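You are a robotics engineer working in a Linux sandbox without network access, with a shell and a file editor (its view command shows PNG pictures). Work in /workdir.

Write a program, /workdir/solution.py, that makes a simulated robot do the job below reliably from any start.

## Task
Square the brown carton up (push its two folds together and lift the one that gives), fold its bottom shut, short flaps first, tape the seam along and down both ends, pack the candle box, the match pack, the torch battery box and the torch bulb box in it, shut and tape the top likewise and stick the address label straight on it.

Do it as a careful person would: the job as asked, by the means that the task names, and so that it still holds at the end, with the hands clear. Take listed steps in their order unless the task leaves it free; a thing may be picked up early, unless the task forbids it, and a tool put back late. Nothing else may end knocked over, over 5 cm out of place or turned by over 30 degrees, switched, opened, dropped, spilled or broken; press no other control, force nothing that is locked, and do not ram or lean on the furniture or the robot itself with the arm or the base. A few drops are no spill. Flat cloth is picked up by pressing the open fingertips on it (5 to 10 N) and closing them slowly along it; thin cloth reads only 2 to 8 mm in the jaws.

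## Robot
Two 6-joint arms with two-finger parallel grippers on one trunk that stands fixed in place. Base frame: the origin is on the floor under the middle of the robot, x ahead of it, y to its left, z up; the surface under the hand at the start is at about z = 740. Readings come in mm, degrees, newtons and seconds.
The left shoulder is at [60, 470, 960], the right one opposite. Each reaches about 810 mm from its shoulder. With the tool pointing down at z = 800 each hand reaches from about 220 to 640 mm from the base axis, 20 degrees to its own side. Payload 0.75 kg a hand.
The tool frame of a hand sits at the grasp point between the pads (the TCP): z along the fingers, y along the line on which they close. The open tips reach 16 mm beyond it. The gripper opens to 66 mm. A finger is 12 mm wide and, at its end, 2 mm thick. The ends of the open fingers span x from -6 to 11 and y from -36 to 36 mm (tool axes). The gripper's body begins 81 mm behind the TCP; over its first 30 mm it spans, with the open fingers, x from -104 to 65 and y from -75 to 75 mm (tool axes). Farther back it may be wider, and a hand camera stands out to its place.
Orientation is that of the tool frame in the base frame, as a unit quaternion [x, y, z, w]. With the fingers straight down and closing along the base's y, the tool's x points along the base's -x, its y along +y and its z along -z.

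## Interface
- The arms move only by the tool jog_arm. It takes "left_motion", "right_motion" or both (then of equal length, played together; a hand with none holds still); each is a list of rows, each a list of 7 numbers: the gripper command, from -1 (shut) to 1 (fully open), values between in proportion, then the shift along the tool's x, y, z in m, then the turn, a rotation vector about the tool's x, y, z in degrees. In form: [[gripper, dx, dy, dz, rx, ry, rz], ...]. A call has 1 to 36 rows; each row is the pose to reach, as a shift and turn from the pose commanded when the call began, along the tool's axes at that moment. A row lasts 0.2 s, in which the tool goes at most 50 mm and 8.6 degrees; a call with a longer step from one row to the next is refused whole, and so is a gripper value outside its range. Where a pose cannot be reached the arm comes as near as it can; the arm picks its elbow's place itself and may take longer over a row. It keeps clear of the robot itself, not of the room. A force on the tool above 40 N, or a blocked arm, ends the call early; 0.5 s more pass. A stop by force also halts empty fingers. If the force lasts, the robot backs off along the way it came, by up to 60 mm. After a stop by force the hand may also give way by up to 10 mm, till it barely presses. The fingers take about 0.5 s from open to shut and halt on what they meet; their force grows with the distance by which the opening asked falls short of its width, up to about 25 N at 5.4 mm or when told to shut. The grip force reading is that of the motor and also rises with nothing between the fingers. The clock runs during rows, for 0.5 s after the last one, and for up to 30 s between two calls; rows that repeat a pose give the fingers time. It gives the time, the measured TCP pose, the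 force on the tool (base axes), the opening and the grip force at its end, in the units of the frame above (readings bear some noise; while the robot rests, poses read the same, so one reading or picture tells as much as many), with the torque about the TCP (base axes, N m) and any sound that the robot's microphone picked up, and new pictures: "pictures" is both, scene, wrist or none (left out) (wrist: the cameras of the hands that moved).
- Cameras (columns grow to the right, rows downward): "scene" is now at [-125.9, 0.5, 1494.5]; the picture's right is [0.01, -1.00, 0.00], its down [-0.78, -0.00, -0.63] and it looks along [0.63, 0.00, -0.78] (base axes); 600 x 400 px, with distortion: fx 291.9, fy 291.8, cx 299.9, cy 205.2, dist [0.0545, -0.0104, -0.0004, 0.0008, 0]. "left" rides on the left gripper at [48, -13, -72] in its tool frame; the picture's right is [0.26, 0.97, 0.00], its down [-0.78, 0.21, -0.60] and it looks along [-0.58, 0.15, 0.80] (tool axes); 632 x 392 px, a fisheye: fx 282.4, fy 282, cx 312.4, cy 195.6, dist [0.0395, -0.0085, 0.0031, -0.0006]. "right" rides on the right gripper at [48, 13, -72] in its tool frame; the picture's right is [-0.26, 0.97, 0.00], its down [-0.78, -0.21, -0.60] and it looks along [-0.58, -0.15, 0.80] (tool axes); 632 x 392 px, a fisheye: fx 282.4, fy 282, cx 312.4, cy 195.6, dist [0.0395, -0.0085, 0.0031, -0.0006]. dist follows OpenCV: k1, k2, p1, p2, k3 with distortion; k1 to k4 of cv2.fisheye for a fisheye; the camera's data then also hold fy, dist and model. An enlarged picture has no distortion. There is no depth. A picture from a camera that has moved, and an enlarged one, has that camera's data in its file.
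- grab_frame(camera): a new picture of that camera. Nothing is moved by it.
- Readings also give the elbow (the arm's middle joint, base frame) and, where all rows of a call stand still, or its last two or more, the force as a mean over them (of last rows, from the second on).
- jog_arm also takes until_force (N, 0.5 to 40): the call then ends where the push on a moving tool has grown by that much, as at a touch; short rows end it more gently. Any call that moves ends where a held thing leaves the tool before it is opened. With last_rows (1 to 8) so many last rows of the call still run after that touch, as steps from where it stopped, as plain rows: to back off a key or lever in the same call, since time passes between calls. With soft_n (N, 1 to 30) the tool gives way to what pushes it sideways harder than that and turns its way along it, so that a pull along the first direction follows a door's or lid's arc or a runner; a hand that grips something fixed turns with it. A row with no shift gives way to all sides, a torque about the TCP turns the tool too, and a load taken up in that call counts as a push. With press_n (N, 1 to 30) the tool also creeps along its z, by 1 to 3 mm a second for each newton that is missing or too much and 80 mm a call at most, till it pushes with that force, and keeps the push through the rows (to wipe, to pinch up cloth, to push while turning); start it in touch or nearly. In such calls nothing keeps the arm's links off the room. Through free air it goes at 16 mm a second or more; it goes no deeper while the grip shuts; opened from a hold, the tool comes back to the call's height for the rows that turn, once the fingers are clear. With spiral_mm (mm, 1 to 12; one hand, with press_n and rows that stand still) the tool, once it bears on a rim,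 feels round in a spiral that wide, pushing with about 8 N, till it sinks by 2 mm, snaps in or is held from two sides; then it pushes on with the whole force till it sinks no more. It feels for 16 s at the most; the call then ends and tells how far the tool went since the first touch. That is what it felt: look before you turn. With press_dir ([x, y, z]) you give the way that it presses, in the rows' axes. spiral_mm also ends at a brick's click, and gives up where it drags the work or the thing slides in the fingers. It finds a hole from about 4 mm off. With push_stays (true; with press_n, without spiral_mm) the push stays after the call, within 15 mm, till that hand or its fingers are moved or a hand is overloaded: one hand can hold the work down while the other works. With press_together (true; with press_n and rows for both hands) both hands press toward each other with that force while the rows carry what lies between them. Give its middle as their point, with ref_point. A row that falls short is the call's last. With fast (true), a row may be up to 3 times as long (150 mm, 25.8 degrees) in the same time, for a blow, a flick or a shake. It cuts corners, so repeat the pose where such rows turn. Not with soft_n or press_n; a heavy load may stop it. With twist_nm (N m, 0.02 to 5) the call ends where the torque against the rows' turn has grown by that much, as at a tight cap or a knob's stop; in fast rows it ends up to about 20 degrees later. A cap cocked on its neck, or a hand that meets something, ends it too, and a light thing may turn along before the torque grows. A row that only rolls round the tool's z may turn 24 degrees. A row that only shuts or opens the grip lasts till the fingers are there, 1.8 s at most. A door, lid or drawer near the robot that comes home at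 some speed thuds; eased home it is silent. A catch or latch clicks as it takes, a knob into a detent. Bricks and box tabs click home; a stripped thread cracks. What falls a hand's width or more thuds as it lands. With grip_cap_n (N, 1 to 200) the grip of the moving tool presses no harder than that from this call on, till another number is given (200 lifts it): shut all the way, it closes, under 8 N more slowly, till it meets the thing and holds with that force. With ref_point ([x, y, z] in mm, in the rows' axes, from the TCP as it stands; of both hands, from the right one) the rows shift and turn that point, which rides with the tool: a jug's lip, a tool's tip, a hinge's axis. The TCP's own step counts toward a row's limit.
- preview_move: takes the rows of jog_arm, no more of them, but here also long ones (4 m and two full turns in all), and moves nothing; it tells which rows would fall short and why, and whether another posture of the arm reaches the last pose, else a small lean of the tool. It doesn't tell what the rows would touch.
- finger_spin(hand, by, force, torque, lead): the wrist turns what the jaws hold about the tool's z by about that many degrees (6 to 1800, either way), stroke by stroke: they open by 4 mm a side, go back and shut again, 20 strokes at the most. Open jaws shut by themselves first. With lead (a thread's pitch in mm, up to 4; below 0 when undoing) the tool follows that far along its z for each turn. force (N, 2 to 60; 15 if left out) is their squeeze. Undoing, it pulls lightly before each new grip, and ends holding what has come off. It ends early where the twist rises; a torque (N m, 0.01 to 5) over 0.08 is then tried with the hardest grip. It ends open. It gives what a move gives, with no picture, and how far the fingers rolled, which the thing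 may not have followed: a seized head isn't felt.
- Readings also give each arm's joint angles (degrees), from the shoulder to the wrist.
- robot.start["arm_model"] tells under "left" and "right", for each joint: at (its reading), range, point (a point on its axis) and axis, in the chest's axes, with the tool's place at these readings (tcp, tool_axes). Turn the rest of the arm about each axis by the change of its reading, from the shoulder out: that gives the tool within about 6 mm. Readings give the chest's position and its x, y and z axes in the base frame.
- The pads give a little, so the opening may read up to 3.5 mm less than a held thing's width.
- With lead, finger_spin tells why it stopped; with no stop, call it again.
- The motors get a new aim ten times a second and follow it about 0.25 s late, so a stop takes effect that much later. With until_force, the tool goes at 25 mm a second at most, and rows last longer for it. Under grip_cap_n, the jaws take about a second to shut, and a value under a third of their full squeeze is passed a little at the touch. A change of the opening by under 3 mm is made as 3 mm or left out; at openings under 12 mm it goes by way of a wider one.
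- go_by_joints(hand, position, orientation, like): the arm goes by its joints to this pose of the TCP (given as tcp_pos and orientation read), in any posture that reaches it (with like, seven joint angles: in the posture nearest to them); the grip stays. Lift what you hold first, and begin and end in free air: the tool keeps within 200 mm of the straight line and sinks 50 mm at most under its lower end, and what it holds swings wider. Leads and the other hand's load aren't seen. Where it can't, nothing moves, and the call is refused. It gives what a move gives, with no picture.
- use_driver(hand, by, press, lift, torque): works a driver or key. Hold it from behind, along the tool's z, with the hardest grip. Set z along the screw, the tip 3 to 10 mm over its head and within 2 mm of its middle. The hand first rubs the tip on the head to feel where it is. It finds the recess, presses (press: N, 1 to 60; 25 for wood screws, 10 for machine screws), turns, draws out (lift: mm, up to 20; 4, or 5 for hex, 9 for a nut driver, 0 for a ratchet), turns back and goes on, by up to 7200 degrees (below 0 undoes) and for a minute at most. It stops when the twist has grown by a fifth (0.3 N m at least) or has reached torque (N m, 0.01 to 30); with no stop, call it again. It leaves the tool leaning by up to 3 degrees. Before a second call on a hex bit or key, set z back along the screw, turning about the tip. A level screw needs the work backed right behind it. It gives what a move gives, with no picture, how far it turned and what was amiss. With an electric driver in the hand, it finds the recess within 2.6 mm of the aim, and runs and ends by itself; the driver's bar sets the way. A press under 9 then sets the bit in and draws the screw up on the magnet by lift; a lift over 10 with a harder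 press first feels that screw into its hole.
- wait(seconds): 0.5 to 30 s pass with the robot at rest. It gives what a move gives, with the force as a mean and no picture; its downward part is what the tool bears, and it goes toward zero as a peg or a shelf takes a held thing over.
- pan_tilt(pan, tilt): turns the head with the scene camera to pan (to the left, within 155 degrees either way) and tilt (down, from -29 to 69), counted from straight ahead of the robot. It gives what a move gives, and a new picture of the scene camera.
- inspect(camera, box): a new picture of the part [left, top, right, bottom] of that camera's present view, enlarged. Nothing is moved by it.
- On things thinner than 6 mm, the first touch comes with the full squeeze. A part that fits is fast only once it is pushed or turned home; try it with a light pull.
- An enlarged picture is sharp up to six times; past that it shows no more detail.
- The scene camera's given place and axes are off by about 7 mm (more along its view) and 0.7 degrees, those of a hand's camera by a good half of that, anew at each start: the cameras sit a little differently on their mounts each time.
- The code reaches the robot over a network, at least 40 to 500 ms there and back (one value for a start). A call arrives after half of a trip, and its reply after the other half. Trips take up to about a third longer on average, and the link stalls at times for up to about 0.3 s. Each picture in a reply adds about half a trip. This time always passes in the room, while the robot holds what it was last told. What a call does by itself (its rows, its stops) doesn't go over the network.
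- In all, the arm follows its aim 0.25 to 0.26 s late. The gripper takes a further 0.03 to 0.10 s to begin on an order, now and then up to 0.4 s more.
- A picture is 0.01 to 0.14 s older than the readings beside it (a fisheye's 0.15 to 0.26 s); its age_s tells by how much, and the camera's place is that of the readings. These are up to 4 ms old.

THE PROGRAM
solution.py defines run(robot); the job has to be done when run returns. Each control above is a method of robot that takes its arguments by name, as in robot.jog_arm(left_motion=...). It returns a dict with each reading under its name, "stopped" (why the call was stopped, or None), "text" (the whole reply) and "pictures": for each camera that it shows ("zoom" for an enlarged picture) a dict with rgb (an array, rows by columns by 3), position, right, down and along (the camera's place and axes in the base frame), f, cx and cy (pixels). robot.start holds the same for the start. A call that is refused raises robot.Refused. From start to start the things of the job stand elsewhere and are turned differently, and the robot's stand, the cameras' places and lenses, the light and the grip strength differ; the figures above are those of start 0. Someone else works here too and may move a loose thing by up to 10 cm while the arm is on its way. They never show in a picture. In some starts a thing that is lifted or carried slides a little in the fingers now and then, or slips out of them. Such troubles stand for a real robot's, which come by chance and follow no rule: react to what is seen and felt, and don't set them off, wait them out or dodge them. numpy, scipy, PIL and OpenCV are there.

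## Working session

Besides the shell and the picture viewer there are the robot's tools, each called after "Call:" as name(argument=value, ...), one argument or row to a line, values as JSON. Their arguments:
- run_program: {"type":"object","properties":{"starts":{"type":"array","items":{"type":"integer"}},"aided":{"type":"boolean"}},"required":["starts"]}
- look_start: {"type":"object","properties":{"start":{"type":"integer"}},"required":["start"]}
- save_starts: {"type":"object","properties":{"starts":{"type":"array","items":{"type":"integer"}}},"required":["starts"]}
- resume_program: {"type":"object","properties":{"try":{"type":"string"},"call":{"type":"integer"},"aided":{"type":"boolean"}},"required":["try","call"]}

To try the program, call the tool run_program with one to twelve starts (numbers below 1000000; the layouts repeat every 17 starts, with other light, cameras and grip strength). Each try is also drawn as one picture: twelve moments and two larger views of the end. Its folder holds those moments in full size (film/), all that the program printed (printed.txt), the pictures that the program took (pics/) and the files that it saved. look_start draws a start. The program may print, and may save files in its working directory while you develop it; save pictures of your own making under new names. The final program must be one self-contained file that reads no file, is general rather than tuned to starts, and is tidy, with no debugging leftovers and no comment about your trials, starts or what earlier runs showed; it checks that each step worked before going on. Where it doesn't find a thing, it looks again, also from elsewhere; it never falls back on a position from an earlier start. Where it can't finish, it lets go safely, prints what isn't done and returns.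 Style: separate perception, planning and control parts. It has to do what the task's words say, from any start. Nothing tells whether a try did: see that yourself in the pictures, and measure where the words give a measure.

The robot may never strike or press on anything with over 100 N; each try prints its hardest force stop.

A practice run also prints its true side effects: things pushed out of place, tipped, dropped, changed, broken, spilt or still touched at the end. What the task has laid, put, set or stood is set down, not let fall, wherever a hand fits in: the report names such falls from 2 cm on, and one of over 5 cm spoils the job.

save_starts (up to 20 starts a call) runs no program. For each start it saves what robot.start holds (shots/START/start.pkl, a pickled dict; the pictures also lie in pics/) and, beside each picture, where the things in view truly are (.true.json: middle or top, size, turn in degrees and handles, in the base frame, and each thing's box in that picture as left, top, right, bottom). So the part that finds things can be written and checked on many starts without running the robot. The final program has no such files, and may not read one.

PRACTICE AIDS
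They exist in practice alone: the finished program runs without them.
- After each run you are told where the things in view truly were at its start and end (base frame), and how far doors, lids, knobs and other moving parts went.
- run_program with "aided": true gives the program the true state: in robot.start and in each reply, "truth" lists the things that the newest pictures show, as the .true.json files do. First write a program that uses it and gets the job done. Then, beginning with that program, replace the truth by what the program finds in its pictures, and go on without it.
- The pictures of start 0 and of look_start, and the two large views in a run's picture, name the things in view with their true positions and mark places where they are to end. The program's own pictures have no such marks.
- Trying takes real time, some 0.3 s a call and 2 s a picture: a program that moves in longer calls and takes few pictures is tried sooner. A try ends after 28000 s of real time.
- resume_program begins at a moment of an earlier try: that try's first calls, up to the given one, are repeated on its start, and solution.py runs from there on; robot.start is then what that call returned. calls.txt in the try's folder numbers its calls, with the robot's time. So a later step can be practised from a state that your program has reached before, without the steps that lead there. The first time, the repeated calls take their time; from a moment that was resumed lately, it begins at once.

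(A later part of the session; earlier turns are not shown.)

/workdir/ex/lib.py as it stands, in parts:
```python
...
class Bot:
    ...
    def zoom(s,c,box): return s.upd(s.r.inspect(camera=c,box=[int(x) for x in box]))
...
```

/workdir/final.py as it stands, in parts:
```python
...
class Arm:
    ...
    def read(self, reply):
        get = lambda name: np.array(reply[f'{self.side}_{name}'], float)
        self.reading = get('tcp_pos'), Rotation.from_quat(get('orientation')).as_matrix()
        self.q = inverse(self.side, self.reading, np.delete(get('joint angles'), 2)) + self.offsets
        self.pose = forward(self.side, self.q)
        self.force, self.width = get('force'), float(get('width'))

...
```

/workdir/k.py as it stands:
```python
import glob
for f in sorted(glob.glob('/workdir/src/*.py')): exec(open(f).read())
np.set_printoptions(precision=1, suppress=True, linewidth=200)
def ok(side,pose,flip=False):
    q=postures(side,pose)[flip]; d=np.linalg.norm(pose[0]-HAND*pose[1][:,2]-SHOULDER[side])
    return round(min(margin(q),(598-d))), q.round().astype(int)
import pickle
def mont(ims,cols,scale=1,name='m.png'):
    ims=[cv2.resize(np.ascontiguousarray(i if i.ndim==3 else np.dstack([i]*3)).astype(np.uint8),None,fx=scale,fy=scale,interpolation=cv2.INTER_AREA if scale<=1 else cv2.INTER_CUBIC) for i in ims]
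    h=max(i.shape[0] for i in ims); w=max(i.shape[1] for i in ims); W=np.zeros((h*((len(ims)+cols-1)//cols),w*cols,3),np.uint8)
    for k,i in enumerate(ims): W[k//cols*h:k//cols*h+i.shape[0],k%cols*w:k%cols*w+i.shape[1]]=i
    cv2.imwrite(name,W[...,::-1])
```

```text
truly, at the start (base frame, mm): brown carton middle [440.0, -270.0, 742.0], turned -90.0 degrees; candle box middle [365.0, -85.0, 758.0], turned -88.0 degrees; brown carton inside top [395.0, -270.0, 823.0], turned -90.0 degrees; match pack middle [333.0, 119.0, 755.0], turned 178.0 degrees; torch battery box middle [444.0, 150.0, 755.0], turned 180.0 degrees; torch bulb box middle [498.0, -119.0, 757.0], turned 83.0 degrees; address label middle [535.0, 50.0, 815.0], turned -90.0 degrees; brown carton back wall middle [440.0, -430.0, 751.0], turned to 178.0 degrees (shut 90.0, open 0.0); brown carton back top flap middle [531.0, -430.0, 751.0], turned to 0.0 degrees (shut 90.0, open 0.0); brown carton back bottom flap middle [349.0, -430.0, 751.0], turned to 0.0 degrees (shut 90.0, open 0.0); brown carton front top flap middle [531.0, -270.0, 742.0], turned to 0.0 degrees (shut 90.0, open 0.0); brown carton left wall middle [440.0, -235.0, 748.0], turned to 2.0 degrees (shut 90.0, open 0.0); brown carton front bottom flap middle [349.0, -270.0, 742.0], turned to 0.0 degrees (shut 90.0, open 0.0); brown carton left top flap middle [527.0, -235.0, 748.0], turned to 0.0 degrees (shut 90.0, open 0.0); brown carton left bottom flap middle [353.0, -235.0, 748.0], turned to 0.0 degrees (shut 90.0, open 0.0); red tape gun middle [454.0, -663.0, 769.0], turned 5.0 degrees
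truly, at the end (base frame, mm): brown carton middle [409.0, -135.0, 792.0], turned -45.0 degrees; candle box middle [358.0, -217.0, 764.0], turned -45.0 degrees; brown carton inside top [351.0, -193.0, 748.0], turned -45.0 degrees; match pack middle [333.0, -219.0, 795.0], turned 131.0 degrees; torch battery box middle [377.0, -164.0, 797.0], turned 135.0 degrees; address label middle [373.0, -164.0, 845.0], turned -136.0 degrees; red tape gun middle [455.0, -670.0, 769.0], turned 3.0 degrees; brown carton right top flap middle [404.0, -247.0, 837.0], turned to 93.0 degrees (shut 90.0, open 0.0); brown carton back top flap middle [322.0, -222.0, 843.0], turned to 90.3 degrees (shut 90.0, open 0.0); brown carton right wall middle [433.0, -276.0, 792.0], turned to 89.8 degrees (shut 90.0, open 0.0); brown carton back wall middle [293.0, -250.0, 792.0], turned to 90.2 degrees (shut 90.0, open 0.0); brown carton front top flap middle [380.0, -164.0, 843.0], turned to 90.4 degrees (shut 90.0, open 0.0); brown carton back bottom flap middle [322.0, -222.0, 742.0], turned to 90.0 degrees (shut 90.0, open 0.0); brown carton left top flap middle [297.0, -138.0, 837.0], turned to 92.6 degrees (shut 90.0, open 0.0)
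truly, parts that move: brown carton back wall turns from 90 (shut) to 0 (open) degrees: 178 at the start, 45 to 178 on the way, 90.2 at the end; brown carton back top flap turns from 90 (shut) to 0 (open) degrees: 0 at the start, -80.1 to 90.5 on the way, 90.3 at the end; brown carton back bottom flap turns from 90 (shut) to 0 (open) degrees: 0 at the start, -9.5 to 90.6 on the way, 90 at the end; brown carton front top flap turns from 90 (shut) to 0 (open) degrees: 0 at the start, -75 to 90.5 on the way, 90.4 at the end; brown carton left wall turns from 90 (shut) to 0 (open) degrees: 2 at the start, 2 to 135 on the way, 89.8 at the end; brown carton front bottom flap turns from 90 (shut) to 0 (open) degrees: 0 at the start, -4.7 to 90.6 on the way, 90 at the end; brown carton left top flap turns from 90 (shut) to 0 (open) degrees: 0 at the start, 0 to 154 on the way, 92.6 at the end; brown carton left bottom flap turns from 90 (shut) to 0 (open) degrees: 0 at the start, 0 to 154.8 on the way, 89.7 at the end
The carton is packed, taped and labelled.

start 95: the program ran to its end; ended at 1485 s after 865 calls; force stops 0; side effects: none; picture: runs/129_start95/film.png
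truly, at the start (base frame, mm): brown carton middle [394.0, -195.0, 742.0], turned -96.0 degrees; candle box middle [416.0, 52.0, 758.0], turned -49.0 degrees; brown carton inside top [349.0, -190.0, 823.0], turned -96.0 degrees; match pack middle [328.0, 184.0, 755.0], turned 82.0 degrees; torch battery box middle [498.0, 296.0, 755.0], turned -171.0 degrees; torch bulb box middle [551.0, 32.0, 757.0], turned 94.0 degrees; address label middle [558.0, 154.0, 815.0], turned -82.0 degrees; brown carton left bottom flap middle [311.0, -151.0, 748.0], turned to 0.0 degrees (shut 90.0, open 0.0); brown carton front bottom flap middle [303.0, -185.0, 742.0], turned to 0.0 degrees (shut 90.0, open 0.0); brown carton left wall middle [398.0, -160.0, 748.0], turned to 2.0 degrees (shut 90.0, open 0.0); brown carton left top flap middle [484.0, -170.0, 748.0], turned to 0.0 degrees (shut 90.0, open 0.0); brown carton front top flap middle [484.0, -205.0, 742.0], turned to 0.0 degrees (shut 90.0, open 0.0); brown carton back bottom flap middle [285.0, -344.0, 751.0], turned to 0.0 degrees (shut 90.0, open 0.0); label feeder middle [584.0, 158.0, 777.0], turned -82.0 degrees; brown carton back wall middle [376.0, -354.0, 751.0], turned to 178.0 degrees (shut 90.0, open 0.0); brown carton back top flap middle [467.0, -364.0, 751.0], turned to 0.0 degrees (shut 90.0, open 0.0)
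truly, at the end (base frame, mm): brown carton middle [409.0, -136.0, 792.0], turned -43.0 degrees; candle box middle [362.0, -221.0, 764.0], turned -43.0 degrees; brown carton inside top [353.0, -195.0, 748.0], turned -43.0 degrees; match pack middle [336.0, -224.0, 796.0], turned 131.0 degrees; torch battery box middle [380.0, -166.0, 797.0], turned -43.0 degrees; torch bulb box middle [359.0, -151.0, 763.0], turned 138.0 degrees; address label middle [373.0, -163.0, 845.0], turned -133.0 degrees; red tape gun middle [459.0, -592.0, 769.0], turned -16.0 degrees; brown carton right top flap middle [409.0, -249.0, 837.0], turned to 92.6 degrees (shut 90.0, open 0.0); brown carton back top flap middle [326.0, -226.0, 843.0], turned to 90.3 degrees (shut 90.0, open 0.0); brown carton right wall middle [438.0, -276.0, 792.0], turned to 89.3 degrees (shut 90.0, open 0.0); brown carton back wall middle [298.0, -256.0, 792.0], turned to 90.7 degrees (shut 90.0, open 0.0); brown carton front top flap middle [381.0, -165.0, 843.0], turned to 90.4 degrees (shut 90.0, open 0.0); brown carton back bottom flap middle [326.0, -226.0, 742.0], turned to 90.0 degrees (shut 90.0, open 0.0); label feeder middle [584.0, 158.0, 777.0], turned -82.0 degrees; brown carton left top flap middle [298.0, -143.0, 838.0], turned to 91.7 degrees (shut 90.0, open 0.0)
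truly, parts that move: brown carton left bottom flap turns from 90 (shut) to 0 (open) degrees: 0 at the start, 0 to 154.8 on the way, 89.7 at the end; brown carton front bottom flap turns from 90 (shut) to 0 (open) degrees: 0 at the start, -4.8 to 90.4 on the way, 90 at the end; brown carton left wall turns from 90 (shut) to 0 (open) degrees: 2 at the start, 2 to 135 on the way, 89.3 at the end; brown carton left top flap turns from 90 (shut) to 0 (open) degrees: 0 at the start, 0 to 153.2 on the way, 91.7 at the end; brown carton front top flap turns from 90 (shut) to 0 (open) degrees: 0 at the start, -76.7 to 90.4 on the way, 90.4 at the end; brown carton back bottom flap turns from 90 (shut) to 0 (open) degrees: 0 at the start, -9.1 to 90.4 on the way, 90 at the end; brown carton back wall turns from 90 (shut) to 0 (open) degrees: 178 at the start, 45 to 178 on the way, 90.7 at the end; brown carton back top flap turns from 90 (shut) to 0 (open) degrees: 0 at the start, -76.8 to 90.4 on the way, 90.3 at the end
The carton is packed, taped and labelled.

start 96: the program ran to its end; ended at 1585 s after 864 calls; force stops 0; side effects: none; picture: runs/129_start96/film.png
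truly, at the start (base frame, mm): brown carton middle [311.0, -217.0, 742.0], turned -70.0 degrees; candle box middle [426.0, 0.0, 758.0], turned -2.0 degrees; brown carton inside top [269.0, -231.0, 823.0], turned -70.0 degrees; match pack middle [312.0, 137.0, 755.0], turned 105.0 degrees; torch battery box middle [340.0, 227.0, 755.0], turned 75.0 degrees; torch bulb box middle [577.0, -56.0, 757.0], turned 116.0 degrees; address label middle [440.0, 163.0, 815.0], turned -94.0 degrees; label feeder middle [466.0, 161.0, 777.0], turned -94.0 degrees; brown carton left top flap middle [382.0, -154.0, 748.0], turned to 0.0 degrees (shut 90.0, open 0.0); brown carton left wall middle [300.0, -183.0, 748.0], turned to 2.0 degrees (shut 90.0, open 0.0); brown carton back wall middle [365.0, -367.0, 751.0], turned to 178.0 degrees (shut 90.0, open 0.0); brown carton front top flap middle [397.0, -186.0, 742.0], turned to 0.0 degrees (shut 90.0, open 0.0); brown carton left bottom flap middle [217.0, -213.0, 748.0], turned to 0.0 degrees (shut 90.0, open 0.0); brown carton front bottom flap middle [225.0, -247.0, 742.0], turned to 0.0 degrees (shut 90.0, open 0.0); brown carton back top flap middle [451.0, -337.0, 751.0], turned to 0.0 degrees (shut 90.0, open 0.0); brown carton back bottom flap middle [279.0, -398.0, 751.0], turned to 0.0 degrees (shut 90.0, open 0.0)
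truly, at the end (base frame, mm): brown carton middle [413.0, -134.0, 792.0], turned -43.0 degrees; candle box middle [365.0, -219.0, 764.0], turned -43.0 degrees; brown carton inside top [357.0, -193.0, 748.0], turned -43.0 degrees; match pack middle [341.0, -222.0, 796.0], turned 135.0 degrees; torch battery box middle [384.0, -164.0, 797.0], turned 137.0 degrees; torch bulb box middle [362.0, -144.0, 763.0], turned 137.0 degrees; address label middle [381.0, -163.0, 845.0], turned -134.0 degrees; red tape gun middle [462.0, -587.0, 769.0], turned 12.0 degrees; brown carton right top flap middle [413.0, -247.0, 839.0], turned to 90.0 degrees (shut 90.0, open 0.0); brown carton back top flap middle [330.0, -225.0, 843.0], turned to 90.1 degrees (shut 90.0, open 0.0); brown carton right wall middle [442.0, -274.0, 792.0], turned to 89.0 degrees (shut 90.0, open 0.0); brown carton back wall middle [302.0, -254.0, 792.0], turned to 91.0 degrees (shut 90.0, open 0.0); label feeder middle [466.0, 161.0, 777.0], turned -94.0 degrees; brown carton front top flap middle [385.0, -163.0, 843.0], turned to 90.3 degrees (shut 90.0, open 0.0); brown carton back bottom flap middle [330.0, -225.0, 742.0], turned to 90.0 degrees (shut 90.0, open 0.0); brown carton left top flap middle [303.0, -141.0, 839.0], turned to 90.0 degrees (shut 90.0, open 0.0)
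truly, parts that move: brown carton left top flap turns from 90 (shut) to 0 (open) degrees: 0 at the start, 0 to 150.1 on the way, 90 at the end; brown carton left wall turns from 90 (shut) to 0 (open) degrees: 2 at the start, 2 to 135 on the way, 89 at the end; brown carton back wall turns from 90 (shut) to 0 (open) degrees: 178 at the start, 45 to 178 on the way, 91 at the end; brown carton front top flap turns from 90 (shut) to 0 (open) degrees: 0 at the start, -76.3 to 90.3 on the way, 90.3 at the end; brown carton left bottom flap turns from 90 (shut) to 0 (open) degrees: 0 at the start, 0 to 152.2 on the way, 89.7 at the end; brown carton front bottom flap turns from 90 (shut) to 0 (open) degrees: 0 at the start, -3.9 to 90.4 on the way, 90 at the end; brown carton back top flap turns from 90 (shut) to 0 (open) degrees: 0 at the start, -76.5 to 90.3 on the way, 90.1 at the end; brown carton back bottom flap turns from 90 (shut) to 0 (open) degrees: 0 at the start, -9.7 to 90.4 on the way, 90 at the end
The carton is packed, taped and labelled.
```

```bash
cd /workdir; ls runs/129_start92/pics | grep -v json | sort -n | sed -n 18,60p | tr '\n' ' '; cat src/39_boxes.py | sed -n '/^def take_box/,$p'
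```

```text
040_zoom.png 042_zoom.png 045_zoom.png 047_zoom.png 050_zoom.png 051_zoom.png 052_zoom.png 053_zoom.png 054_zoom.png 055_zoom.png 056_zoom.png 057_zoom.png 058_zoom.png 059_zoom.png 061_zoom.png 062_zoom.png 063_zoom.png 064_zoom.png 065_zoom.png 066_zoom.png 067_zoom.png 068_zoom.png 069_zoom.png 072_zoom.png 090_zoom.png 111_zoom.png 120_zoom.png 121_zoom.png 122_zoom.png 124_zoom.png 125_zoom.png 126_zoom.png 127_scene.png 128_zoom.png 129_zoom.png 130_zoom.png 131_scene.png 132_scene.png 133_zoom.png 134_zoom.png 135_zoom.png 136_scene.png 137_zoom.png def take_box(job, name, grasp):
    """Picks a box up unless it has been moved while the hand was on its way; returns whether it is held."""
    control, arm, before = job.control, getattr(job.control, grasp.side), job.site.boxes[name]
    control.park(control.other(arm))
    control.travel(arm, shifted(grasp.taking(before), Z * 70), job.travel_height, 1)
    box = job.see_box(name)
    if not box.frame.is_near(before.frame, 10, 8):
        return False
    control.travel(arm, shifted(grasp.taking(box), Z * 70), job.travel_height, 1)
    control.reach({arm: [shifted(grasp.taking(box), Z * 35)]}, within=1.5, speed=15)
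    if not control.move({arm: [grasp.taking(box)]}, speed=8, free=False) and arm.error()[2] < 6:
        control.move({arm: [(*grasp.taking(box), -1), drawn_in(arm.side, grasp.holding(box))]},
                     speed=4, turn=3, free=False, pause=6, grip_cap_n=BOX_GRIP)
        arms('took ' + name, arm)
        if holds(arm, box):
            return True
        if holds(arm, Block(box.frame, box.size[::-1])):        # it lies on its side
            job.site.boxes[name] = Block(box.frame, box.size[::-1])
    control.grip(arm, 1)
    control.lift_off(arm, Z * 70)
    control.park(arm)
    job.see_box(name)
    return False


def lower(control, arm, pose, height):
    """Takes a hand down from a height to a pose; returns whether nothing was in its way."""
    if not control.approach({arm: [shifted(pose, Z * min(60, height - pose[0][2]))]}, within=1.5, speed=15):
        return False
    control.move({arm: [shifted(pose, Z * 15)]}, speed=10, free=False)
    control.move({arm: [pose]}, speed=5, free=False, pause=1); arms('set', arm)
    return arm.pose[0][2] < pose[0][2] + 14


def carry(job, arm, box, pose, height, else_back=True):
    """Brings the held box over a pose at this height and sets it down there; returns whether it arrived."""
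    control, start = job.control, arm.goal
    cut = control.move({arm: arm.way_over(pose, height)}, speed=22)
    arrived = not cut and holds(arm, box) and lower(control, arm, pose, height) and holds(arm, box)
    if else_back and not arrived and holds(arm, box):
        carry(job, arm, box, start, height, False)
        return False
    control.grip(arm, min(1, (box.size[0] + 7) / 33 - 1))
    control.move({arm: [shifted(arm.goal, Z * 45)]}, speed=10, free=False)
    return arrived


def transfer(job, name, grasp, place):
    """Tries to move a box to another place on the table."""
    site, arm = job.site, getattr(job.control, grasp.side)
    if not take_box(job, name, grasp):
        return
    box, there = site.boxes[name], Block(place, site.boxes[name].size)
    way = [Block(box.frame.towards(place, k), (box.size[1], box.size[1], 1)) for k in np.linspace(0, 1, 9)]
    height = 95 if any(site.feeder.gap(step) < 0 for step in way) else 55
    pose = shifted(grasp.holding(there), Z * 1)
    site.boxes[name] = there
    if not carry(job, arm, box, pose, pose[0][2] + height):
        job.control.park(arm)
        job.see_box(name)


def drag_box(job, name):
    """Slides a box with the fingertips to where a hand may take it."""
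    control, (side, lean, shift) = job.control, job.site.plan_drag(name)
    arm, box = getattr(control, side), job.site.boxes[name]
    pose = dragging(side, lean, box, shift)
    control.park(control.other(arm))
    control.travel(arm, shifted(pose, Z * 40), job.travel_height, -1)
    if job.see_box(name).frame.is_near(box.frame, 10, 20) and not control.is_parked(arm):
        control.reach({arm: [shifted(pose, Z * (10 if lean == STEEP else 25))]})
        if lean == STEEP:
            control.press(arm, 9)
            control.shift(arm, shift, speed=8, free=False); arms('drag', arm)
        else:
            control.move({arm: [pose, shifted(pose, shift + 15 * unit(shift))]}, speed=8, free=False); arms('push %d %s' % (lean, ii(shift)), arm)
        control.lift_off(arm, Z * 80 - 5 * unit(shift))
        job.site.boxes[name] = Block(Frame(box.frame.centre + shift, box.frame.yaw), box.size)
        job.see_box(name)


def move_aside(job, names):
    """Moves one of these boxes, if one can be moved; a grasp at the utmost reach is the last resort."""
    site, plans = job.site, {}
    for name in names:
        plans[name] = site.plan_clearing(name)
        if plans[name] and not plans[name][0].short:
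            return transfer(job, name, *plans[name])
    for name in names:
        if name not in site.at_relay() and site.plan_drag(name):
            return drag_box(job, name)
    for name in filter(plans.get, names):
        return transfer(job, name, *plans[name])
    raise Failed(f'the {names[0]} cannot be moved out of the way')


def clear_work_place(job):
    """Moves the boxes that lie where the carton will be handled."""
    for _ in range(14):
        names = job.site.in_the_way()
        if not names:
            return job.control.park(job.control.right, job.control.left)
        move_aside(job, sorted(names, key=lambda name: -job.site.boxes[name].frame.centre[1]))
    raise Failed('the work place could not be cleared')


def put_in(job, name, grasp):
    """Tries to lower a box into the carton with the right hand; returns whether it is in."""
    control, arm, (s, t, _) = job.control, job.control.right, PACKING[name]
    if not take_box(job, name, grasp):
        return False
    carton, box = job.see_standing(held=True), job.site.boxes[name]
    place = Frame(carton.at(s, t), carton.yaw + 90 - 90 * grasp.end)
    support = FLOOR + (0 if name in LOWER_LAYER else job.lower_layer)
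    pose = shifted(grasp.holding(Block(place, box.size)), Z * (support + 3))
    arrived = carry(job, arm, box, pose, TABLE + UPRIGHT + FLAP + 50)
    over_place = np.linalg.norm((arm.pose[0] - pose[0])[:2]) < 30
    control.park(arm, height=990); peek(carton.at(0, 0, 60), 45); log(name, ii(carton.local(vec(*RB.truth[name]['centre']))), RB.truth[name]['yaw'] - carton.yaw, RB.truth[name]['tilt']) if name in RB.truth else 0
    try:
        return arrived or Block(carton, (2 * HALF_LONG, 2 * HALF_WIDE, UPRIGHT)).gap(job.see_box(name)) < -15
    except Failed:
        if over_place:      # it left the fingers between the walls, which hide it
            return True
        raise


def pack_box(job, name):
    """The left hand brings a box within reach of the right one, which packs it."""
    site = job.site
    for _ in range(10):
        site.carton = job.carton
        if site.plan_packing(name):
            if put_in(job, name, site.plan_packing(name)):
                height = site.boxes.pop(name).size[2]
                if name in LOWER_LAYER:
                    job.lower_layer = max(job.lower_layer, height)
                return
        elif site.plan_relay(name):
            transfer(job, name, *site.plan_relay(name))
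        else:
            move_aside(job, [name])
    raise Failed(f'the {name} did not get into the carton')


def pack(job):
    for name in sorted(PACKING, key=lambda name: (name not in LOWER_LAYER, name not in job.site.at_relay())):
        if name in job.site.boxes:
            pack_box(job, name)
```

```bash
cd /workdir && cat src/38_plan.py; sed -n 1,36p src/39_boxes.py
```

```text
# ------------------------------------------------------------------ planning

FINGERS = [(x, y * (35 + (16 - z) / 4), z) for x in (-8, 12) for y in (-1, 1) for z in (16, -4, -30, -55)]
PALM = [*product((-22, 22), (-75, -38, 0, 38, 75), (-81, -111)), *product((-104, -65), (-24, 24), (-81, -135)),
        *product((40, 65), (-30, 30), (-62, -111)), *product((-35, 35), (-35, 35), (-150, -200))]
OPEN_HAND, SHUT_HAND = np.array(FINGERS + PALM, float), np.array(PALM + [(0, -40, -50), (0, 40, -50)], float)
STEEP = 22      # up to this lean the fingertips' pads grip what they rest on


def freedom(side, pose):
    """Degrees or millimetres that a pose leaves to the arm's limits."""
    return min(margin(postures(side, pose)[0]) - 6, ARM_REACH - stretch(side, pose), stretch(side, pose) - 215)


def clearance(side, pose, blocks, hand=OPEN_HAND):
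    """How far the hand and the forearm stay from these blocks and from the robot's base plate."""
    wrist = pose[0] - HAND * pose[1][:, 2]
    q = postures(side, pose)[0] * MIRROR[side]
    forearm = rot(Z, q[0]) @ rot(Y, q[1] + q[2]) @ Z
    points = np.vstack([pose[0] + hand @ pose[1].T,
                        [wrist - k * forearm - 28 * Z for k in range(0, 301, 40)]])
    return min(block.distance(points) for block in [BASE_PLATE, *blocks])


class Grasp:
    """A way to take a box from above by its long sides. The hand leans along the box towards one end;
    for more reach it may be turned or canted against the box, which the closing jaws then set straight,
    and for the utmost it leans far and grips short of the middle."""
    LEANS, FAR_LEANS = (12, 0, 22, 32, 42), (46, 50)

    def __init__(self, side, end, lean, roll=0, turn=0, cant=0):
        self.side, self.end, self.lean, self.roll, self.turn, self.cant = side, end, lean, roll, turn, cant
        self.short = 2.5 * max(0, lean - max(self.LEANS))

    def holding(self, box, turn=0, cant=0):
        R = tilt(box.frame.yaw + 90 * self.end + turn, self.lean) @ rot(X, cant) @ rot(Z, self.roll)
        return by_tip(box.frame.at(0, -self.end * self.short, box.size[2] - 22 + self.short / 4), R, (2.5, 0, 14))

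    def taking(self, box):
        return self.holding(box, self.turn, self.cant)

    def cost(self):
        return abs(self.lean - 12) / 2 + abs(self.turn) + 2 * abs(self.cant) + self.roll / 30 + 7 * self.short

    def fits(self, box):
        return box.size[0] / cos(self.turn) + 14 * sin(abs(self.turn)) + 20 * sin(abs(self.cant)) < 59

    def is_free(self, pose, blocks, room):
        return (all(freedom(self.side, shifted(pose, Z * up)) > -self.short / 3.6 for up in (0, 70))
                and clearance(self.side, pose, blocks) > room)


def grasps(side, far=False):
    leans, rolls = (Grasp.FAR_LEANS, (0,)) if far else (Grasp.LEANS, (0, 180))
    choices = product((1, -1), leans, rolls, (0, -11, 11, -22, 22, -32, 32), (0, -12, 12))
    return sorted((Grasp(side, *choice) for choice in choices), key=Grasp.cost)


def plan_transfer(side, box, places, blocks):
    """The plainest grasp that takes a box to one of these places, and that place; or None."""
    for far, room in product((False, True), (10, 3)):
        for grasp in grasps(side, far):
            if grasp.fits(box) and grasp.is_free(grasp.taking(box), blocks, room):
                for place in places:
                    if grasp.is_free(grasp.holding(Block(place, box.size)), blocks, room):
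                        return grasp, place
    return None


def plan_gun_slide(gun, place, blocks):
    """The longest part of a fallen gun's way to its place that one grasp of its handle allows: [(gun, hand's pose)]."""
    def step(grasp, share):
        now = gun.towards(Frame(place.centre, gun.yaw + wrap(place.yaw - gun.yaw)), share)
        pose = grasp.holding(Block(Frame(now.at(-40, -18.5), now.yaw - 90), (22, 134, 42)), cant=grasp.cant)
        return grasp.is_free(pose, [Block(Frame(now.at(38, 8.5), now.yaw), (100, 100, 56)), *blocks], 3) and (now, pose)

    return max((list(takewhile(bool, (step(grasp, share) for share in np.linspace(0, 1, 13))))
                for grasp in grasps('right') if not grasp.turn), key=len)


def room_at_fold(blank, gun):
    """How far the open right fingers stay from the gun when they stand at the flat carton's right fold."""
    fingers = np.array([blank.at(s, t) for s in (280, 320, 362) for t in (-14, 14)])
    roll = np.linalg.norm(fingers - gun.at(38, 8.5), axis=1).min() - 54
    return min(roll, Block(Frame(gun.at(0, -35), gun.yaw), (310, 58, 50)).distance(fingers))


def stopping(blank, height):
    """The left hand as it stops the flat carton's left fold."""
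    return by_tip(blank.at(-124, 0, height), tilt(blank.yaw, 38, -90))


def can_be_taken(box, blocks):
    return any(grasp.fits(box) and grasp.is_free(grasp.taking(box), blocks, 12)
               for side in SHOULDER for grasp in grasps(side) if grasp.cost() < 30)


def dragging(side, lean, box, shift):
    """The pose in which the shut fingers slide a box. Steep ones rest on its top; others would slip, and get behind it."""
    point = box.frame.at(0, 0, box.size[2]) - 8 * unit(shift)
    if lean > STEEP:
        point -= (box.size[1] / 2 + 12) * unit(shift) + 14 * Z
    return by_tip(point, tilt(azimuth(point - SHOULDER[side]), lean))


# Across the middle of the carton, clear of the short flaps' sweep and staggered so that no finger comes
# between two boxes: s, t, the hand's lean.
PACKING = {'torch bulb box': (-32, 37, 15), 'candle box': (26, -15, 6),
           'match pack': (8, -35, 2), 'torch battery box': (-3, 39, 15)}
LOWER_LAYER = 'torch bulb box', 'candle box'
FLOOR = 7       # the top of the bottom flaps


class Site:
    """Where on the table the work is done, and what stands about."""

    def __init__(self, table, feeder):
        self.table, self.feeder, self.boxes, self.carton = table, feeder, {}, None
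        edge = next((x for x in range(200, 340) if self.on_table([(x, -300), (x, 80)], 0)), None)
        if edge is None:
            raise Failed('the table is out of reach')
        # Both hands reach the standing carton here, and the gun can pass over it.
        self.work = Frame((max(355, edge + 95), -190), -43)
        self.edge = edge
        # Here the left hand leaves a box for the right one, pointing to the right shoulder.
        yaw = -np.degrees(np.arcsin((max(268, edge + 28) - SHOULDER['right'][0]) / 585))
        line = Frame(SHOULDER['right'], yaw)
        self.relay = {name: Frame(line.at(0, 578 + 170 * sin(lean)), yaw) for name, (*_, lean) in PACKING.items()}
        self.zones = {'relay': Block(Frame(line.at(0, 598), yaw), (110, 138, 200)),
                      'work': Block(Frame((self.work.centre[0] + 10, -190), 0), (420, 380, 200))}

    def on_table(self, points, margin):
        return all(cv2.pointPolygonTest(self.table, (float(p[0]), float(p[1])), True) > margin for p in points)

    def room_for_hands(self, blank, gun):
        """How far the hands at the flat carton's folds stay from the gun and, as the left one yields, from the feeder."""
        yielded = shifted(stopping(blank, 3), vec(18, 12, 0))
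        return min(room_at_fold(blank, gun), self.feeder.distance(yielded[0] + SHUT_HAND @ yielded[1].T) + 8)

    def blank_place(self, blank, gun):
        """The nearest place at which both hands reach the folds of the flat carton and have room there."""
        def cost(place):
            way = np.linalg.norm(place.centre - blank.centre) + 3 * abs(place.yaw - blank.yaw)
            return way + 3 * max(0, abs(place.centre[1] + 217) - 12) + 10 * max(0, 28 - self.room_for_hands(place, gun))

        xs = np.linspace(max(340, self.edge + 65), max(365, self.edge + 75), 3)
        return min((Frame((x, y), yaw) for x, y, yaw in product(xs, range(-240, -155, 12), range(-92, -79, 3))), key=cost)

    def blocks(self, *but):
        boxes = [box for name, box in self.boxes.items() if name not in but]
        return [self.feeder, *boxes, *(self.carton_blocks() if self.carton else [])]

    def carton_blocks(self):
        frame = self.carton or self.work
        return [Block(frame, (240, 170, UPRIGHT + FLAP)), Block(frame, (234, 280, 165))]

    def at_relay(self):
        return [name for name, box in self.boxes.items() if box.frame.is_near(self.relay[name], 15, 181)]

    def relay_places(self, name, turns):
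        return [Frame(self.relay[name].centre, self.relay[name].yaw + turn + half) for turn in turns for half in (0, 180)]

    def parking_places(self, name):
        """Free places for a box on the left, the farthest left first, with the box about in line with the left arm."""
        box, blocks, places = self.boxes[name], self.blocks(name), []
        for grid, room in (20, 27), (10, 14):
            for y, x, turn in product(range(380, 59, -grid), range(260, 561, grid), (0, -30, 30, 60, 90)):
                place = Block(Frame((x, y), azimuth(vec(x, y, 0) - SHOULDER['left']) + 90 + turn), box.size)
                if (self.on_table(place.corners(), 12) and all(place.gap(zone) > 9 for zone in self.zones.values())
                        and all(place.gap(block) > room for block in blocks)):
                    places += [place.frame, Frame((x, y), place.frame.yaw + 180)]
                    if len(places) > 24:
                        break
            if places:
                break
        return places

    def plan_relay(self, name):
        return plan_transfer('left', self.boxes[name], self.relay_places(name, (0, -10, 10)),
                             self.blocks(name, *self.at_relay()) + self.carton_blocks())

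    def plan_packing(self, name):
        box, options = self.boxes[name], [Grasp('right', end, PACKING[name][2]) for end in (1, -1)]
        return next((grasp for grasp in options if grasp.is_free(grasp.taking(box), self.blocks(name), 0)), None)

    def in_the_way(self):
        """The boxes that lie in a zone or that the standing carton would shut in; one may wait at the relay."""
        waiting = self.at_relay()
        names = [name for name, box in self.boxes.items()
                 if any(box.gap(zone) < 0 for use, zone in self.zones.items() if use != 'relay' or name not in waiting)]
        names = names or [name for name in self.boxes if not self.plan_relay(name) or self.plan_relay(name)[0].short]
        return names + [name for name in waiting if names or name not in LOWER_LAYER]

    def plan_clearing(self, name):
        """Takes a box to the left, or with the right hand to where the left one gets it."""
        box, blocks = self.boxes[name], self.blocks(name)
        plans = [(plan_transfer('left', box, self.parking_places(name), blocks), 0)]
        if not self.at_relay() and all(self.zones['relay'].gap(block) > 0 for block in blocks):
            plans.append((plan_transfer('right', box, self.relay_places(name, (0, -20, 20, -45, 45, 90)), blocks), 20))
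        plans = [(plan[0].cost() + detour, index, plan) for index, (plan, detour) in enumerate(plans) if plan]
        return min(plans)[2] if plans else None

    def plan_drag(self, name):
        """Slides a box that no hand can take to where one can, lengthwise so that it does not tip.
        Returns the side and lean of the hand that does it and the shift, or None."""
        box, blocks = self.boxes[name], self.blocks(name)
        for length, turn in product((45, 70, 100, 140), (90, -90, 70, -70, 110, -110, 55, -55, 125, -125)):
            shift = heading(box.frame.yaw + turn) * length
            way = [Block(Frame(box.frame.centre + shift * k, box.frame.yaw), box.size) for k in np.linspace(0, 1, 7)]
            if (way[-1].frame.centre[0] > max(560, box.frame.centre[0]) or not self.on_table(way[-1].corners(), 10)
                    or any(step.gap(block) < min(10, box.gap(block)) for step, block in product(way, blocks))
                    or not can_be_taken(way[-1], blocks)):
                continue
            for lean, side in product((STEEP, 35, 44, 52), SHOULDER):
                if all(freedom(side, shifted(pose, Z * 30)) > 0 and clearance(side, pose, blocks, SHUT_HAND) > 5
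                       for pose in (dragging(side, lean, step, shift) for step in way)):
                    return side, lean, shift
        return None

# ------------------------------------------------------------ the job's steps

class Job:
    """The robot, and where the things were last seen."""

    def __init__(self, control):
        self.control = control
        control.park(control.right, control.left)
        self.eyes = Eyes(control)
        self.eyes.calibrate()
        self.gun, self.label = self.see(GunModel()), self.see(LabelModel())
        self.site = Site(self.eyes.table_top(), Block(Frame(self.label.at(0, 14), self.label.yaw), (122, 146, 76))); log('gun', ii(self.gun.centre), self.gun.yaw)
        for name in BOXES:
            self.see_box(name)
        self.carton, self.opening = None, 2.        # how far the walls of the lying carton stand up
        self.height, self.flaps = None, None        # of the standing carton: its upper creases and flaps
        self.length, self.taped = TUBE, False       # from end to end, and whether tape holds the upper long flaps
        self.lower_layer, self.labelled = 0, False  # how high the packed boxes reach that others are laid on
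        self.gun_home, self.gun_aside = self.gun, np.zeros(3)
        self.travel_height, self.hold = 900, GunHold()

    def see(self, model, expected=None, busy=()):
        values = self.eyes.find(model, expected and (*expected.centre[:2], expected.yaw), busy)
        return Frame(values, values[2])

    def see_box(self, name):
        """Finds a box, also if it has tipped onto its side."""
        known = self.site.boxes.get(name)
        as_before = known.size if known else BOXES[name]
        for size in as_before, as_before[::-1]:
            with suppress(Failed):
                self.site.boxes[name] = Block(self.see(BoxModel(name, size, self.gun), known and known.frame), size)
                return self.site.boxes[name]
        raise Failed(f'the {name} was not found')
```

```bash
cd /workdir && python3 - <<'EOF'
exec(open('k.py').read())
ims=[]
for n in ('069_zoom','072_zoom','090_zoom','111_zoom','120_zoom','121_zoom','122_zoom','124_zoom','127_scene'):
    im=cv2.resize(cv2.imread('runs/129_start92/pics/%s.png'%n),(600,400))[...,::-1].copy(); cv2.putText(im,n,(5,36),0,1.2,(255,255,255),3); ims.append(im)
mont(ims,3,.7)
EOF
sed -n 69,121p runs/129_start92/calls.txt | awk '{printf "%s:%s:%s ", $1,$2,substr($4,1,3)}'
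```

```text
69:122.4:jog 70:124.1:jog 71:131.3:jog 72:137.3:jog 73:137.5:ins 74:138.5:jog 75:139.8:jog 76:140.7:jog 77:141.5:jog 78:143.2:jog 79:146.3:jog 80:152.4:jog 81:153.2:jog 82:154.1:jog 83:155.0:jog 84:156.4:jog 85:157.9:jog 86:159.4:jog 87:161.0:jog 88:168.2:jog 89:172.5:jog 90:172.7:ins 91:173.7:jog 92:175.0:jog 93:176.7:jog 94:181.9:jog 95:184.0:jog 96:185.7:jog 97:190.8:jog 98:190.9:ins 99:191.2:ins 100:191.6:ins 101:191.9:ins 102:192.3:ins 103:192.7:ins 104:194.5:pan 105:194.7:ins 106:195.1:ins 107:195.6:ins 108:197.3:pan 109:198.8:pan 110:199.1:ins 111:199.4:ins 112:199.9:ins 113:201.6:pan 114:201.9:ins 115:202.2:ins 116:202.5:ins 117:202.9:ins 118:203.2:ins 119:203.6:ins 120:210.1:jog 121:210.2:ins 
```

View /workdir/m.png

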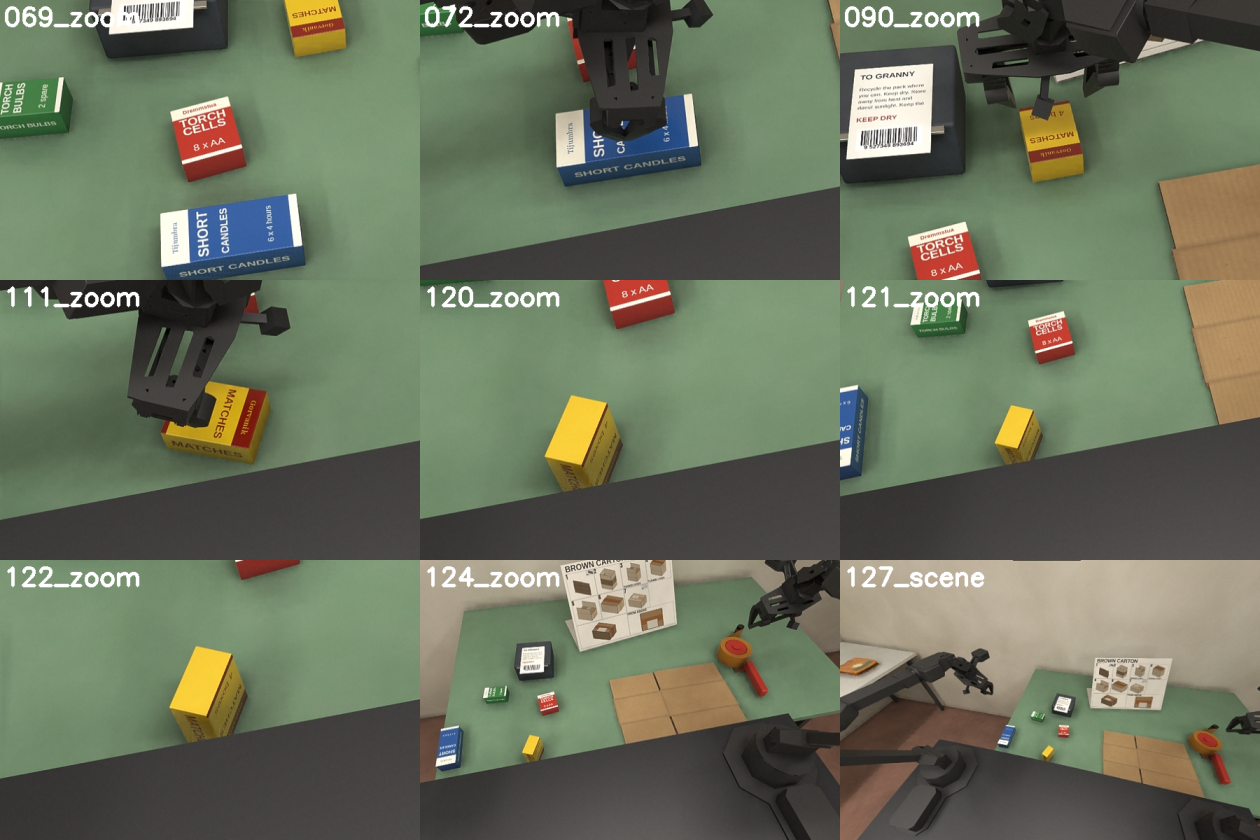

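```bash
cd /workdir && cat > solution.py <<'EOF'
def run(robot):
    s = robot.start
    print(s['text'][:200].replace('\n', ' '), s['stopped'], s['left_width'], s['left_force'], s['left_finger_force'])
    r = robot.inspect(camera='scene', box=[170, 190, 320, 290])
    print([(t['name'], t.get('centre'), t.get('yaw'), t.get('tilt')) for t in r['truth'] if 'match' in str(t.get('name'))] if isinstance(r['truth'], list) else str(r['truth'])[:300])
EOF
```

```text
(no output)
```

Call:
resume_program(
  try="129_start92",
  call=94,
  aided=true,
)

```text
start 92: the program ran to its end; ended at 182 s after 1 calls; force stops 0; side effects: gp matches is still touched; picture: runs/130_start92/film.png
truly, at the start (base frame, mm): brown carton middle [330.0, -265.0, 742.0], turned -90.0 degrees; candle box middle [289.0, 45.0, 758.0], turned -2.0 degrees; brown carton inside top [285.0, -265.0, 823.0], turned -90.0 degrees; match pack middle [525.0, -58.0, 755.0], turned 92.0 degrees; torch battery box middle [397.0, 58.0, 755.0], turned -83.0 degrees; torch bulb box middle [463.0, 220.0, 757.0], turned -5.0 degrees; address label middle [541.0, 89.0, 815.0], turned -95.0 degrees; brown carton back top flap middle [420.0, -426.0, 751.0], turned to 0.0 degrees (shut 90.0, open 0.0); brown carton back wall middle [328.0, -425.0, 751.0], turned to 178.0 degrees (shut 90.0, open 0.0); brown carton front top flap middle [421.0, -266.0, 742.0], turned to 0.0 degrees (shut 90.0, open 0.0); label feeder middle [566.0, 87.0, 777.0], turned -95.0 degrees; brown carton left top flap middle [417.0, -231.0, 748.0], turned to 0.0 degrees (shut 90.0, open 0.0); brown carton left wall middle [330.0, -230.0, 748.0], turned to 2.0 degrees (shut 90.0, open 0.0); brown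 carton back bottom flap middle [237.0, -425.0, 751.0], turned to 0.0 degrees (shut 90.0, open 0.0); brown carton front bottom flap middle [238.0, -265.0, 742.0], turned to 0.0 degrees (shut 90.0, open 0.0); brown carton left bottom flap middle [243.0, -230.0, 748.0], turned to 0.0 degrees (shut 90.0, open 0.0)
truly, at the end (base frame, mm): brown carton middle [330.0, -265.0, 742.0], turned -90.0 degrees; candle box middle [300.0, 342.0, 758.0], turned 92.0 degrees; brown carton inside top [285.0, -265.0, 823.0], turned -90.0 degrees; match pack middle [237.0, 110.0, 779.0], turned 158.0 degrees; torch battery box middle [397.0, 58.0, 755.0], turned -83.0 degrees; torch bulb box middle [463.0, 220.0, 757.0], turned -5.0 degrees; address label middle [541.0, 89.0, 815.0], turned -95.0 degrees; brown carton back wall middle [328.0, -425.0, 751.0], turned to 178.0 degrees (shut 90.0, open 0.0); brown carton left bottom flap middle [243.0, -230.0, 748.0], turned to 0.0 degrees (shut 90.0, open 0.0); label feeder middle [566.0, 87.0, 777.0], turned -95.0 degrees; brown carton left wall middle [330.0, -230.0, 748.0], turned to 2.0 degrees (shut 90.0, open 0.0); brown carton back top flap middle [420.0, -426.0, 751.0], turned to 0.0 degrees (shut 90.0, open 0.0); red tape gun middle [442.0, -627.0, 769.0], turned -6.0 degrees; brown carton back bottom flap middle [237.0, -425.0, 751.0], turned to 0.0 degrees (shut 90.0, open 0.0); brown carton front bottom flap middle [238.0, -265.0, 742.0], turned to 0.0 degrees (shut 90.0, open 0.0); brown carton left top flap middle [417.0, -231.0, 748.0], turned to 0.0 degrees (shut 90.0, open 0.0)
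truly, parts that move: brown carton back top flap turns from 90 (shut) to 0 (open) degrees: 0 at the start, 0 to 0 on the way, 0 at the end; brown carton back wall turns from 90 (shut) to 0 (open) degrees: 178 at the start, 178 to 178 on the way, 178 at the end; brown carton front top flap turns from 90 (shut) to 0 (open) degrees: 0 at the start, 0 to 0 on the way, 0 at the end; brown carton left top flap turns from 90 (shut) to 0 (open) degrees: 0 at the start, 0 to 0 on the way, 0 at the end; brown carton left wall turns from 90 (shut) to 0 (open) degrees: 2 at the start, 2 to 2 on the way, 2 at the end; brown carton back bottom flap turns from 90 (shut) to 0 (open) degrees: 0 at the start, 0 to 0 on the way, 0 at the end; brown carton front bottom flap turns from 90 (shut) to 0 (open) degrees: 0 at the start, 0 to 0 on the way, 0 at the end; brown carton left bottom flap turns from 90 (shut) to 0 (open) degrees: 0 at the start, 0 to 0 on the way, 0 at the end
time: 181.9 left_tcp_pos: [261.2, 74.6, 761.5] left_orientation: [-0.56, 0.822, 0.071, 0.08] left_force: [2.1, -3.1, 2.1] left_mean force: [0.81, -2.38, 2.36] left_wrist_torque: [0.26, 0.17, 0.04] lef None 0.0 [2.1, -3.1, 2.1] 20.8
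[('match pack', [237.0, 110.0, 779.0], 158.0, 83)]
```

Call:
resume_program(
  try="129_start92",
  call=93,
  aided=true,
)

```text
start 92: the program ran to its end; ended at 177 s after 1 calls; force stops 0; side effects: gp matches is still touched; picture: runs/131_start92/film.png
truly, at the start (base frame, mm): brown carton middle [330.0, -265.0, 742.0], turned -90.0 degrees; candle box middle [289.0, 45.0, 758.0], turned -2.0 degrees; brown carton inside top [285.0, -265.0, 823.0], turned -90.0 degrees; match pack middle [525.0, -58.0, 755.0], turned 92.0 degrees; torch battery box middle [397.0, 58.0, 755.0], turned -83.0 degrees; torch bulb box middle [463.0, 220.0, 757.0], turned -5.0 degrees; address label middle [541.0, 89.0, 815.0], turned -95.0 degrees; brown carton back top flap middle [420.0, -426.0, 751.0], turned to 0.0 degrees (shut 90.0, open 0.0); brown carton back wall middle [328.0, -425.0, 751.0], turned to 178.0 degrees (shut 90.0, open 0.0); brown carton front top flap middle [421.0, -266.0, 742.0], turned to 0.0 degrees (shut 90.0, open 0.0); label feeder middle [566.0, 87.0, 777.0], turned -95.0 degrees; brown carton left top flap middle [417.0, -231.0, 748.0], turned to 0.0 degrees (shut 90.0, open 0.0); brown carton left wall middle [330.0, -230.0, 748.0], turned to 2.0 degrees (shut 90.0, open 0.0); brown carton back bottom flap middle [237.0, -425.0, 751.0], turned to 0.0 degrees (shut 90.0, open 0.0); brown carton front bottom flap middle [238.0, -265.0, 742.0], turned to 0.0 degrees (shut 90.0, open 0.0); brown carton left bottom flap middle [243.0, -230.0, 748.0], turned to 0.0 degrees (shut 90.0, open 0.0)
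truly, at the end (base frame, mm): brown carton middle [330.0, -265.0, 742.0], turned -90.0 degrees; candle box middle [300.0, 342.0, 758.0], turned 92.0 degrees; brown carton inside top [285.0, -265.0, 823.0], turned -90.0 degrees; match pack middle [236.0, 109.0, 779.0], turned 158.0 degrees; torch battery box middle [397.0, 58.0, 755.0], turned -83.0 degrees; torch bulb box middle [463.0, 220.0, 757.0], turned -5.0 degrees; address label middle [541.0, 89.0, 815.0], turned -95.0 degrees; brown carton left bottom flap middle [243.0, -230.0, 748.0], turned to 0.0 degrees (shut 90.0, open 0.0); brown carton back wall middle [328.0, -425.0, 751.0], turned to 178.0 degrees (shut 90.0, open 0.0); label feeder middle [566.0, 87.0, 777.0], turned -95.0 degrees; brown carton left wall middle [330.0, -230.0, 748.0], turned to 2.0 degrees (shut 90.0, open 0.0); brown carton back top flap middle [420.0, -426.0, 751.0], turned to 0.0 degrees (shut 90.0, open 0.0); red tape gun middle [442.0, -627.0, 769.0], turned -6.0 degrees; brown carton back bottom flap middle [237.0, -425.0, 751.0], turned to 0.0 degrees (shut 90.0, open 0.0); brown carton front bottom flap middle [238.0, -265.0, 742.0], turned to 0.0 degrees (shut 90.0, open 0.0); brown carton left top flap middle [417.0, -231.0, 748.0], turned to 0.0 degrees (shut 90.0, open 0.0)
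truly, parts that move: brown carton back top flap turns from 90 (shut) to 0 (open) degrees: 0 at the start, 0 to 0 on the way, 0 at the end; brown carton back wall turns from 90 (shut) to 0 (open) degrees: 178 at the start, 178 to 178 on the way, 178 at the end; brown carton front top flap turns from 90 (shut) to 0 (open) degrees: 0 at the start, 0 to 0 on the way, 0 at the end; brown carton left top flap turns from 90 (shut) to 0 (open) degrees: 0 at the start, 0 to 0 on the way, 0 at the end; brown carton left wall turns from 90 (shut) to 0 (open) degrees: 2 at the start, 2 to 2 on the way, 2 at the end; brown carton back bottom flap turns from 90 (shut) to 0 (open) degrees: 0 at the start, 0 to 0 on the way, 0 at the end; brown carton front bottom flap turns from 90 (shut) to 0 (open) degrees: 0 at the start, 0 to 0 on the way, 0 at the end; brown carton left bottom flap turns from 90 (shut) to 0 (open) degrees: 0 at the start, 0 to 0 on the way, 0 at the end
time: 176.7 left_tcp_pos: [261.8, 73.1, 764.2] left_orientation: [-0.561, 0.821, 0.069, 0.08] left_force: [1.3, -1.4, 3.7] left_wrist_torque: [0.23, 0.16, 0.1] left_width: 65.6 left_finger_force: 0.1  None 65.6 [1.3, -1.4, 3.7] 0.1
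[('match pack', [236.0, 109.0, 779.0], 158.0, 82)]
```

```bash
cd /workdir && python3 - <<'EOF'
exec(open('k.py').read())
ims=[]
for r in ('131','130'):
    f=sorted(glob.glob('runs/%s*/pics/*zoom.png'%r))[-1]; ims.append(cv2.resize(cv2.imread(f),(600,400))[...,::-1])
    ims.append(cv2.imread(glob.glob('runs/%s*/film.png'%r)[0])[-400:,640:][...,::-1])
mont(ims,2,.8)
EOF
```

```text
(no output)
```

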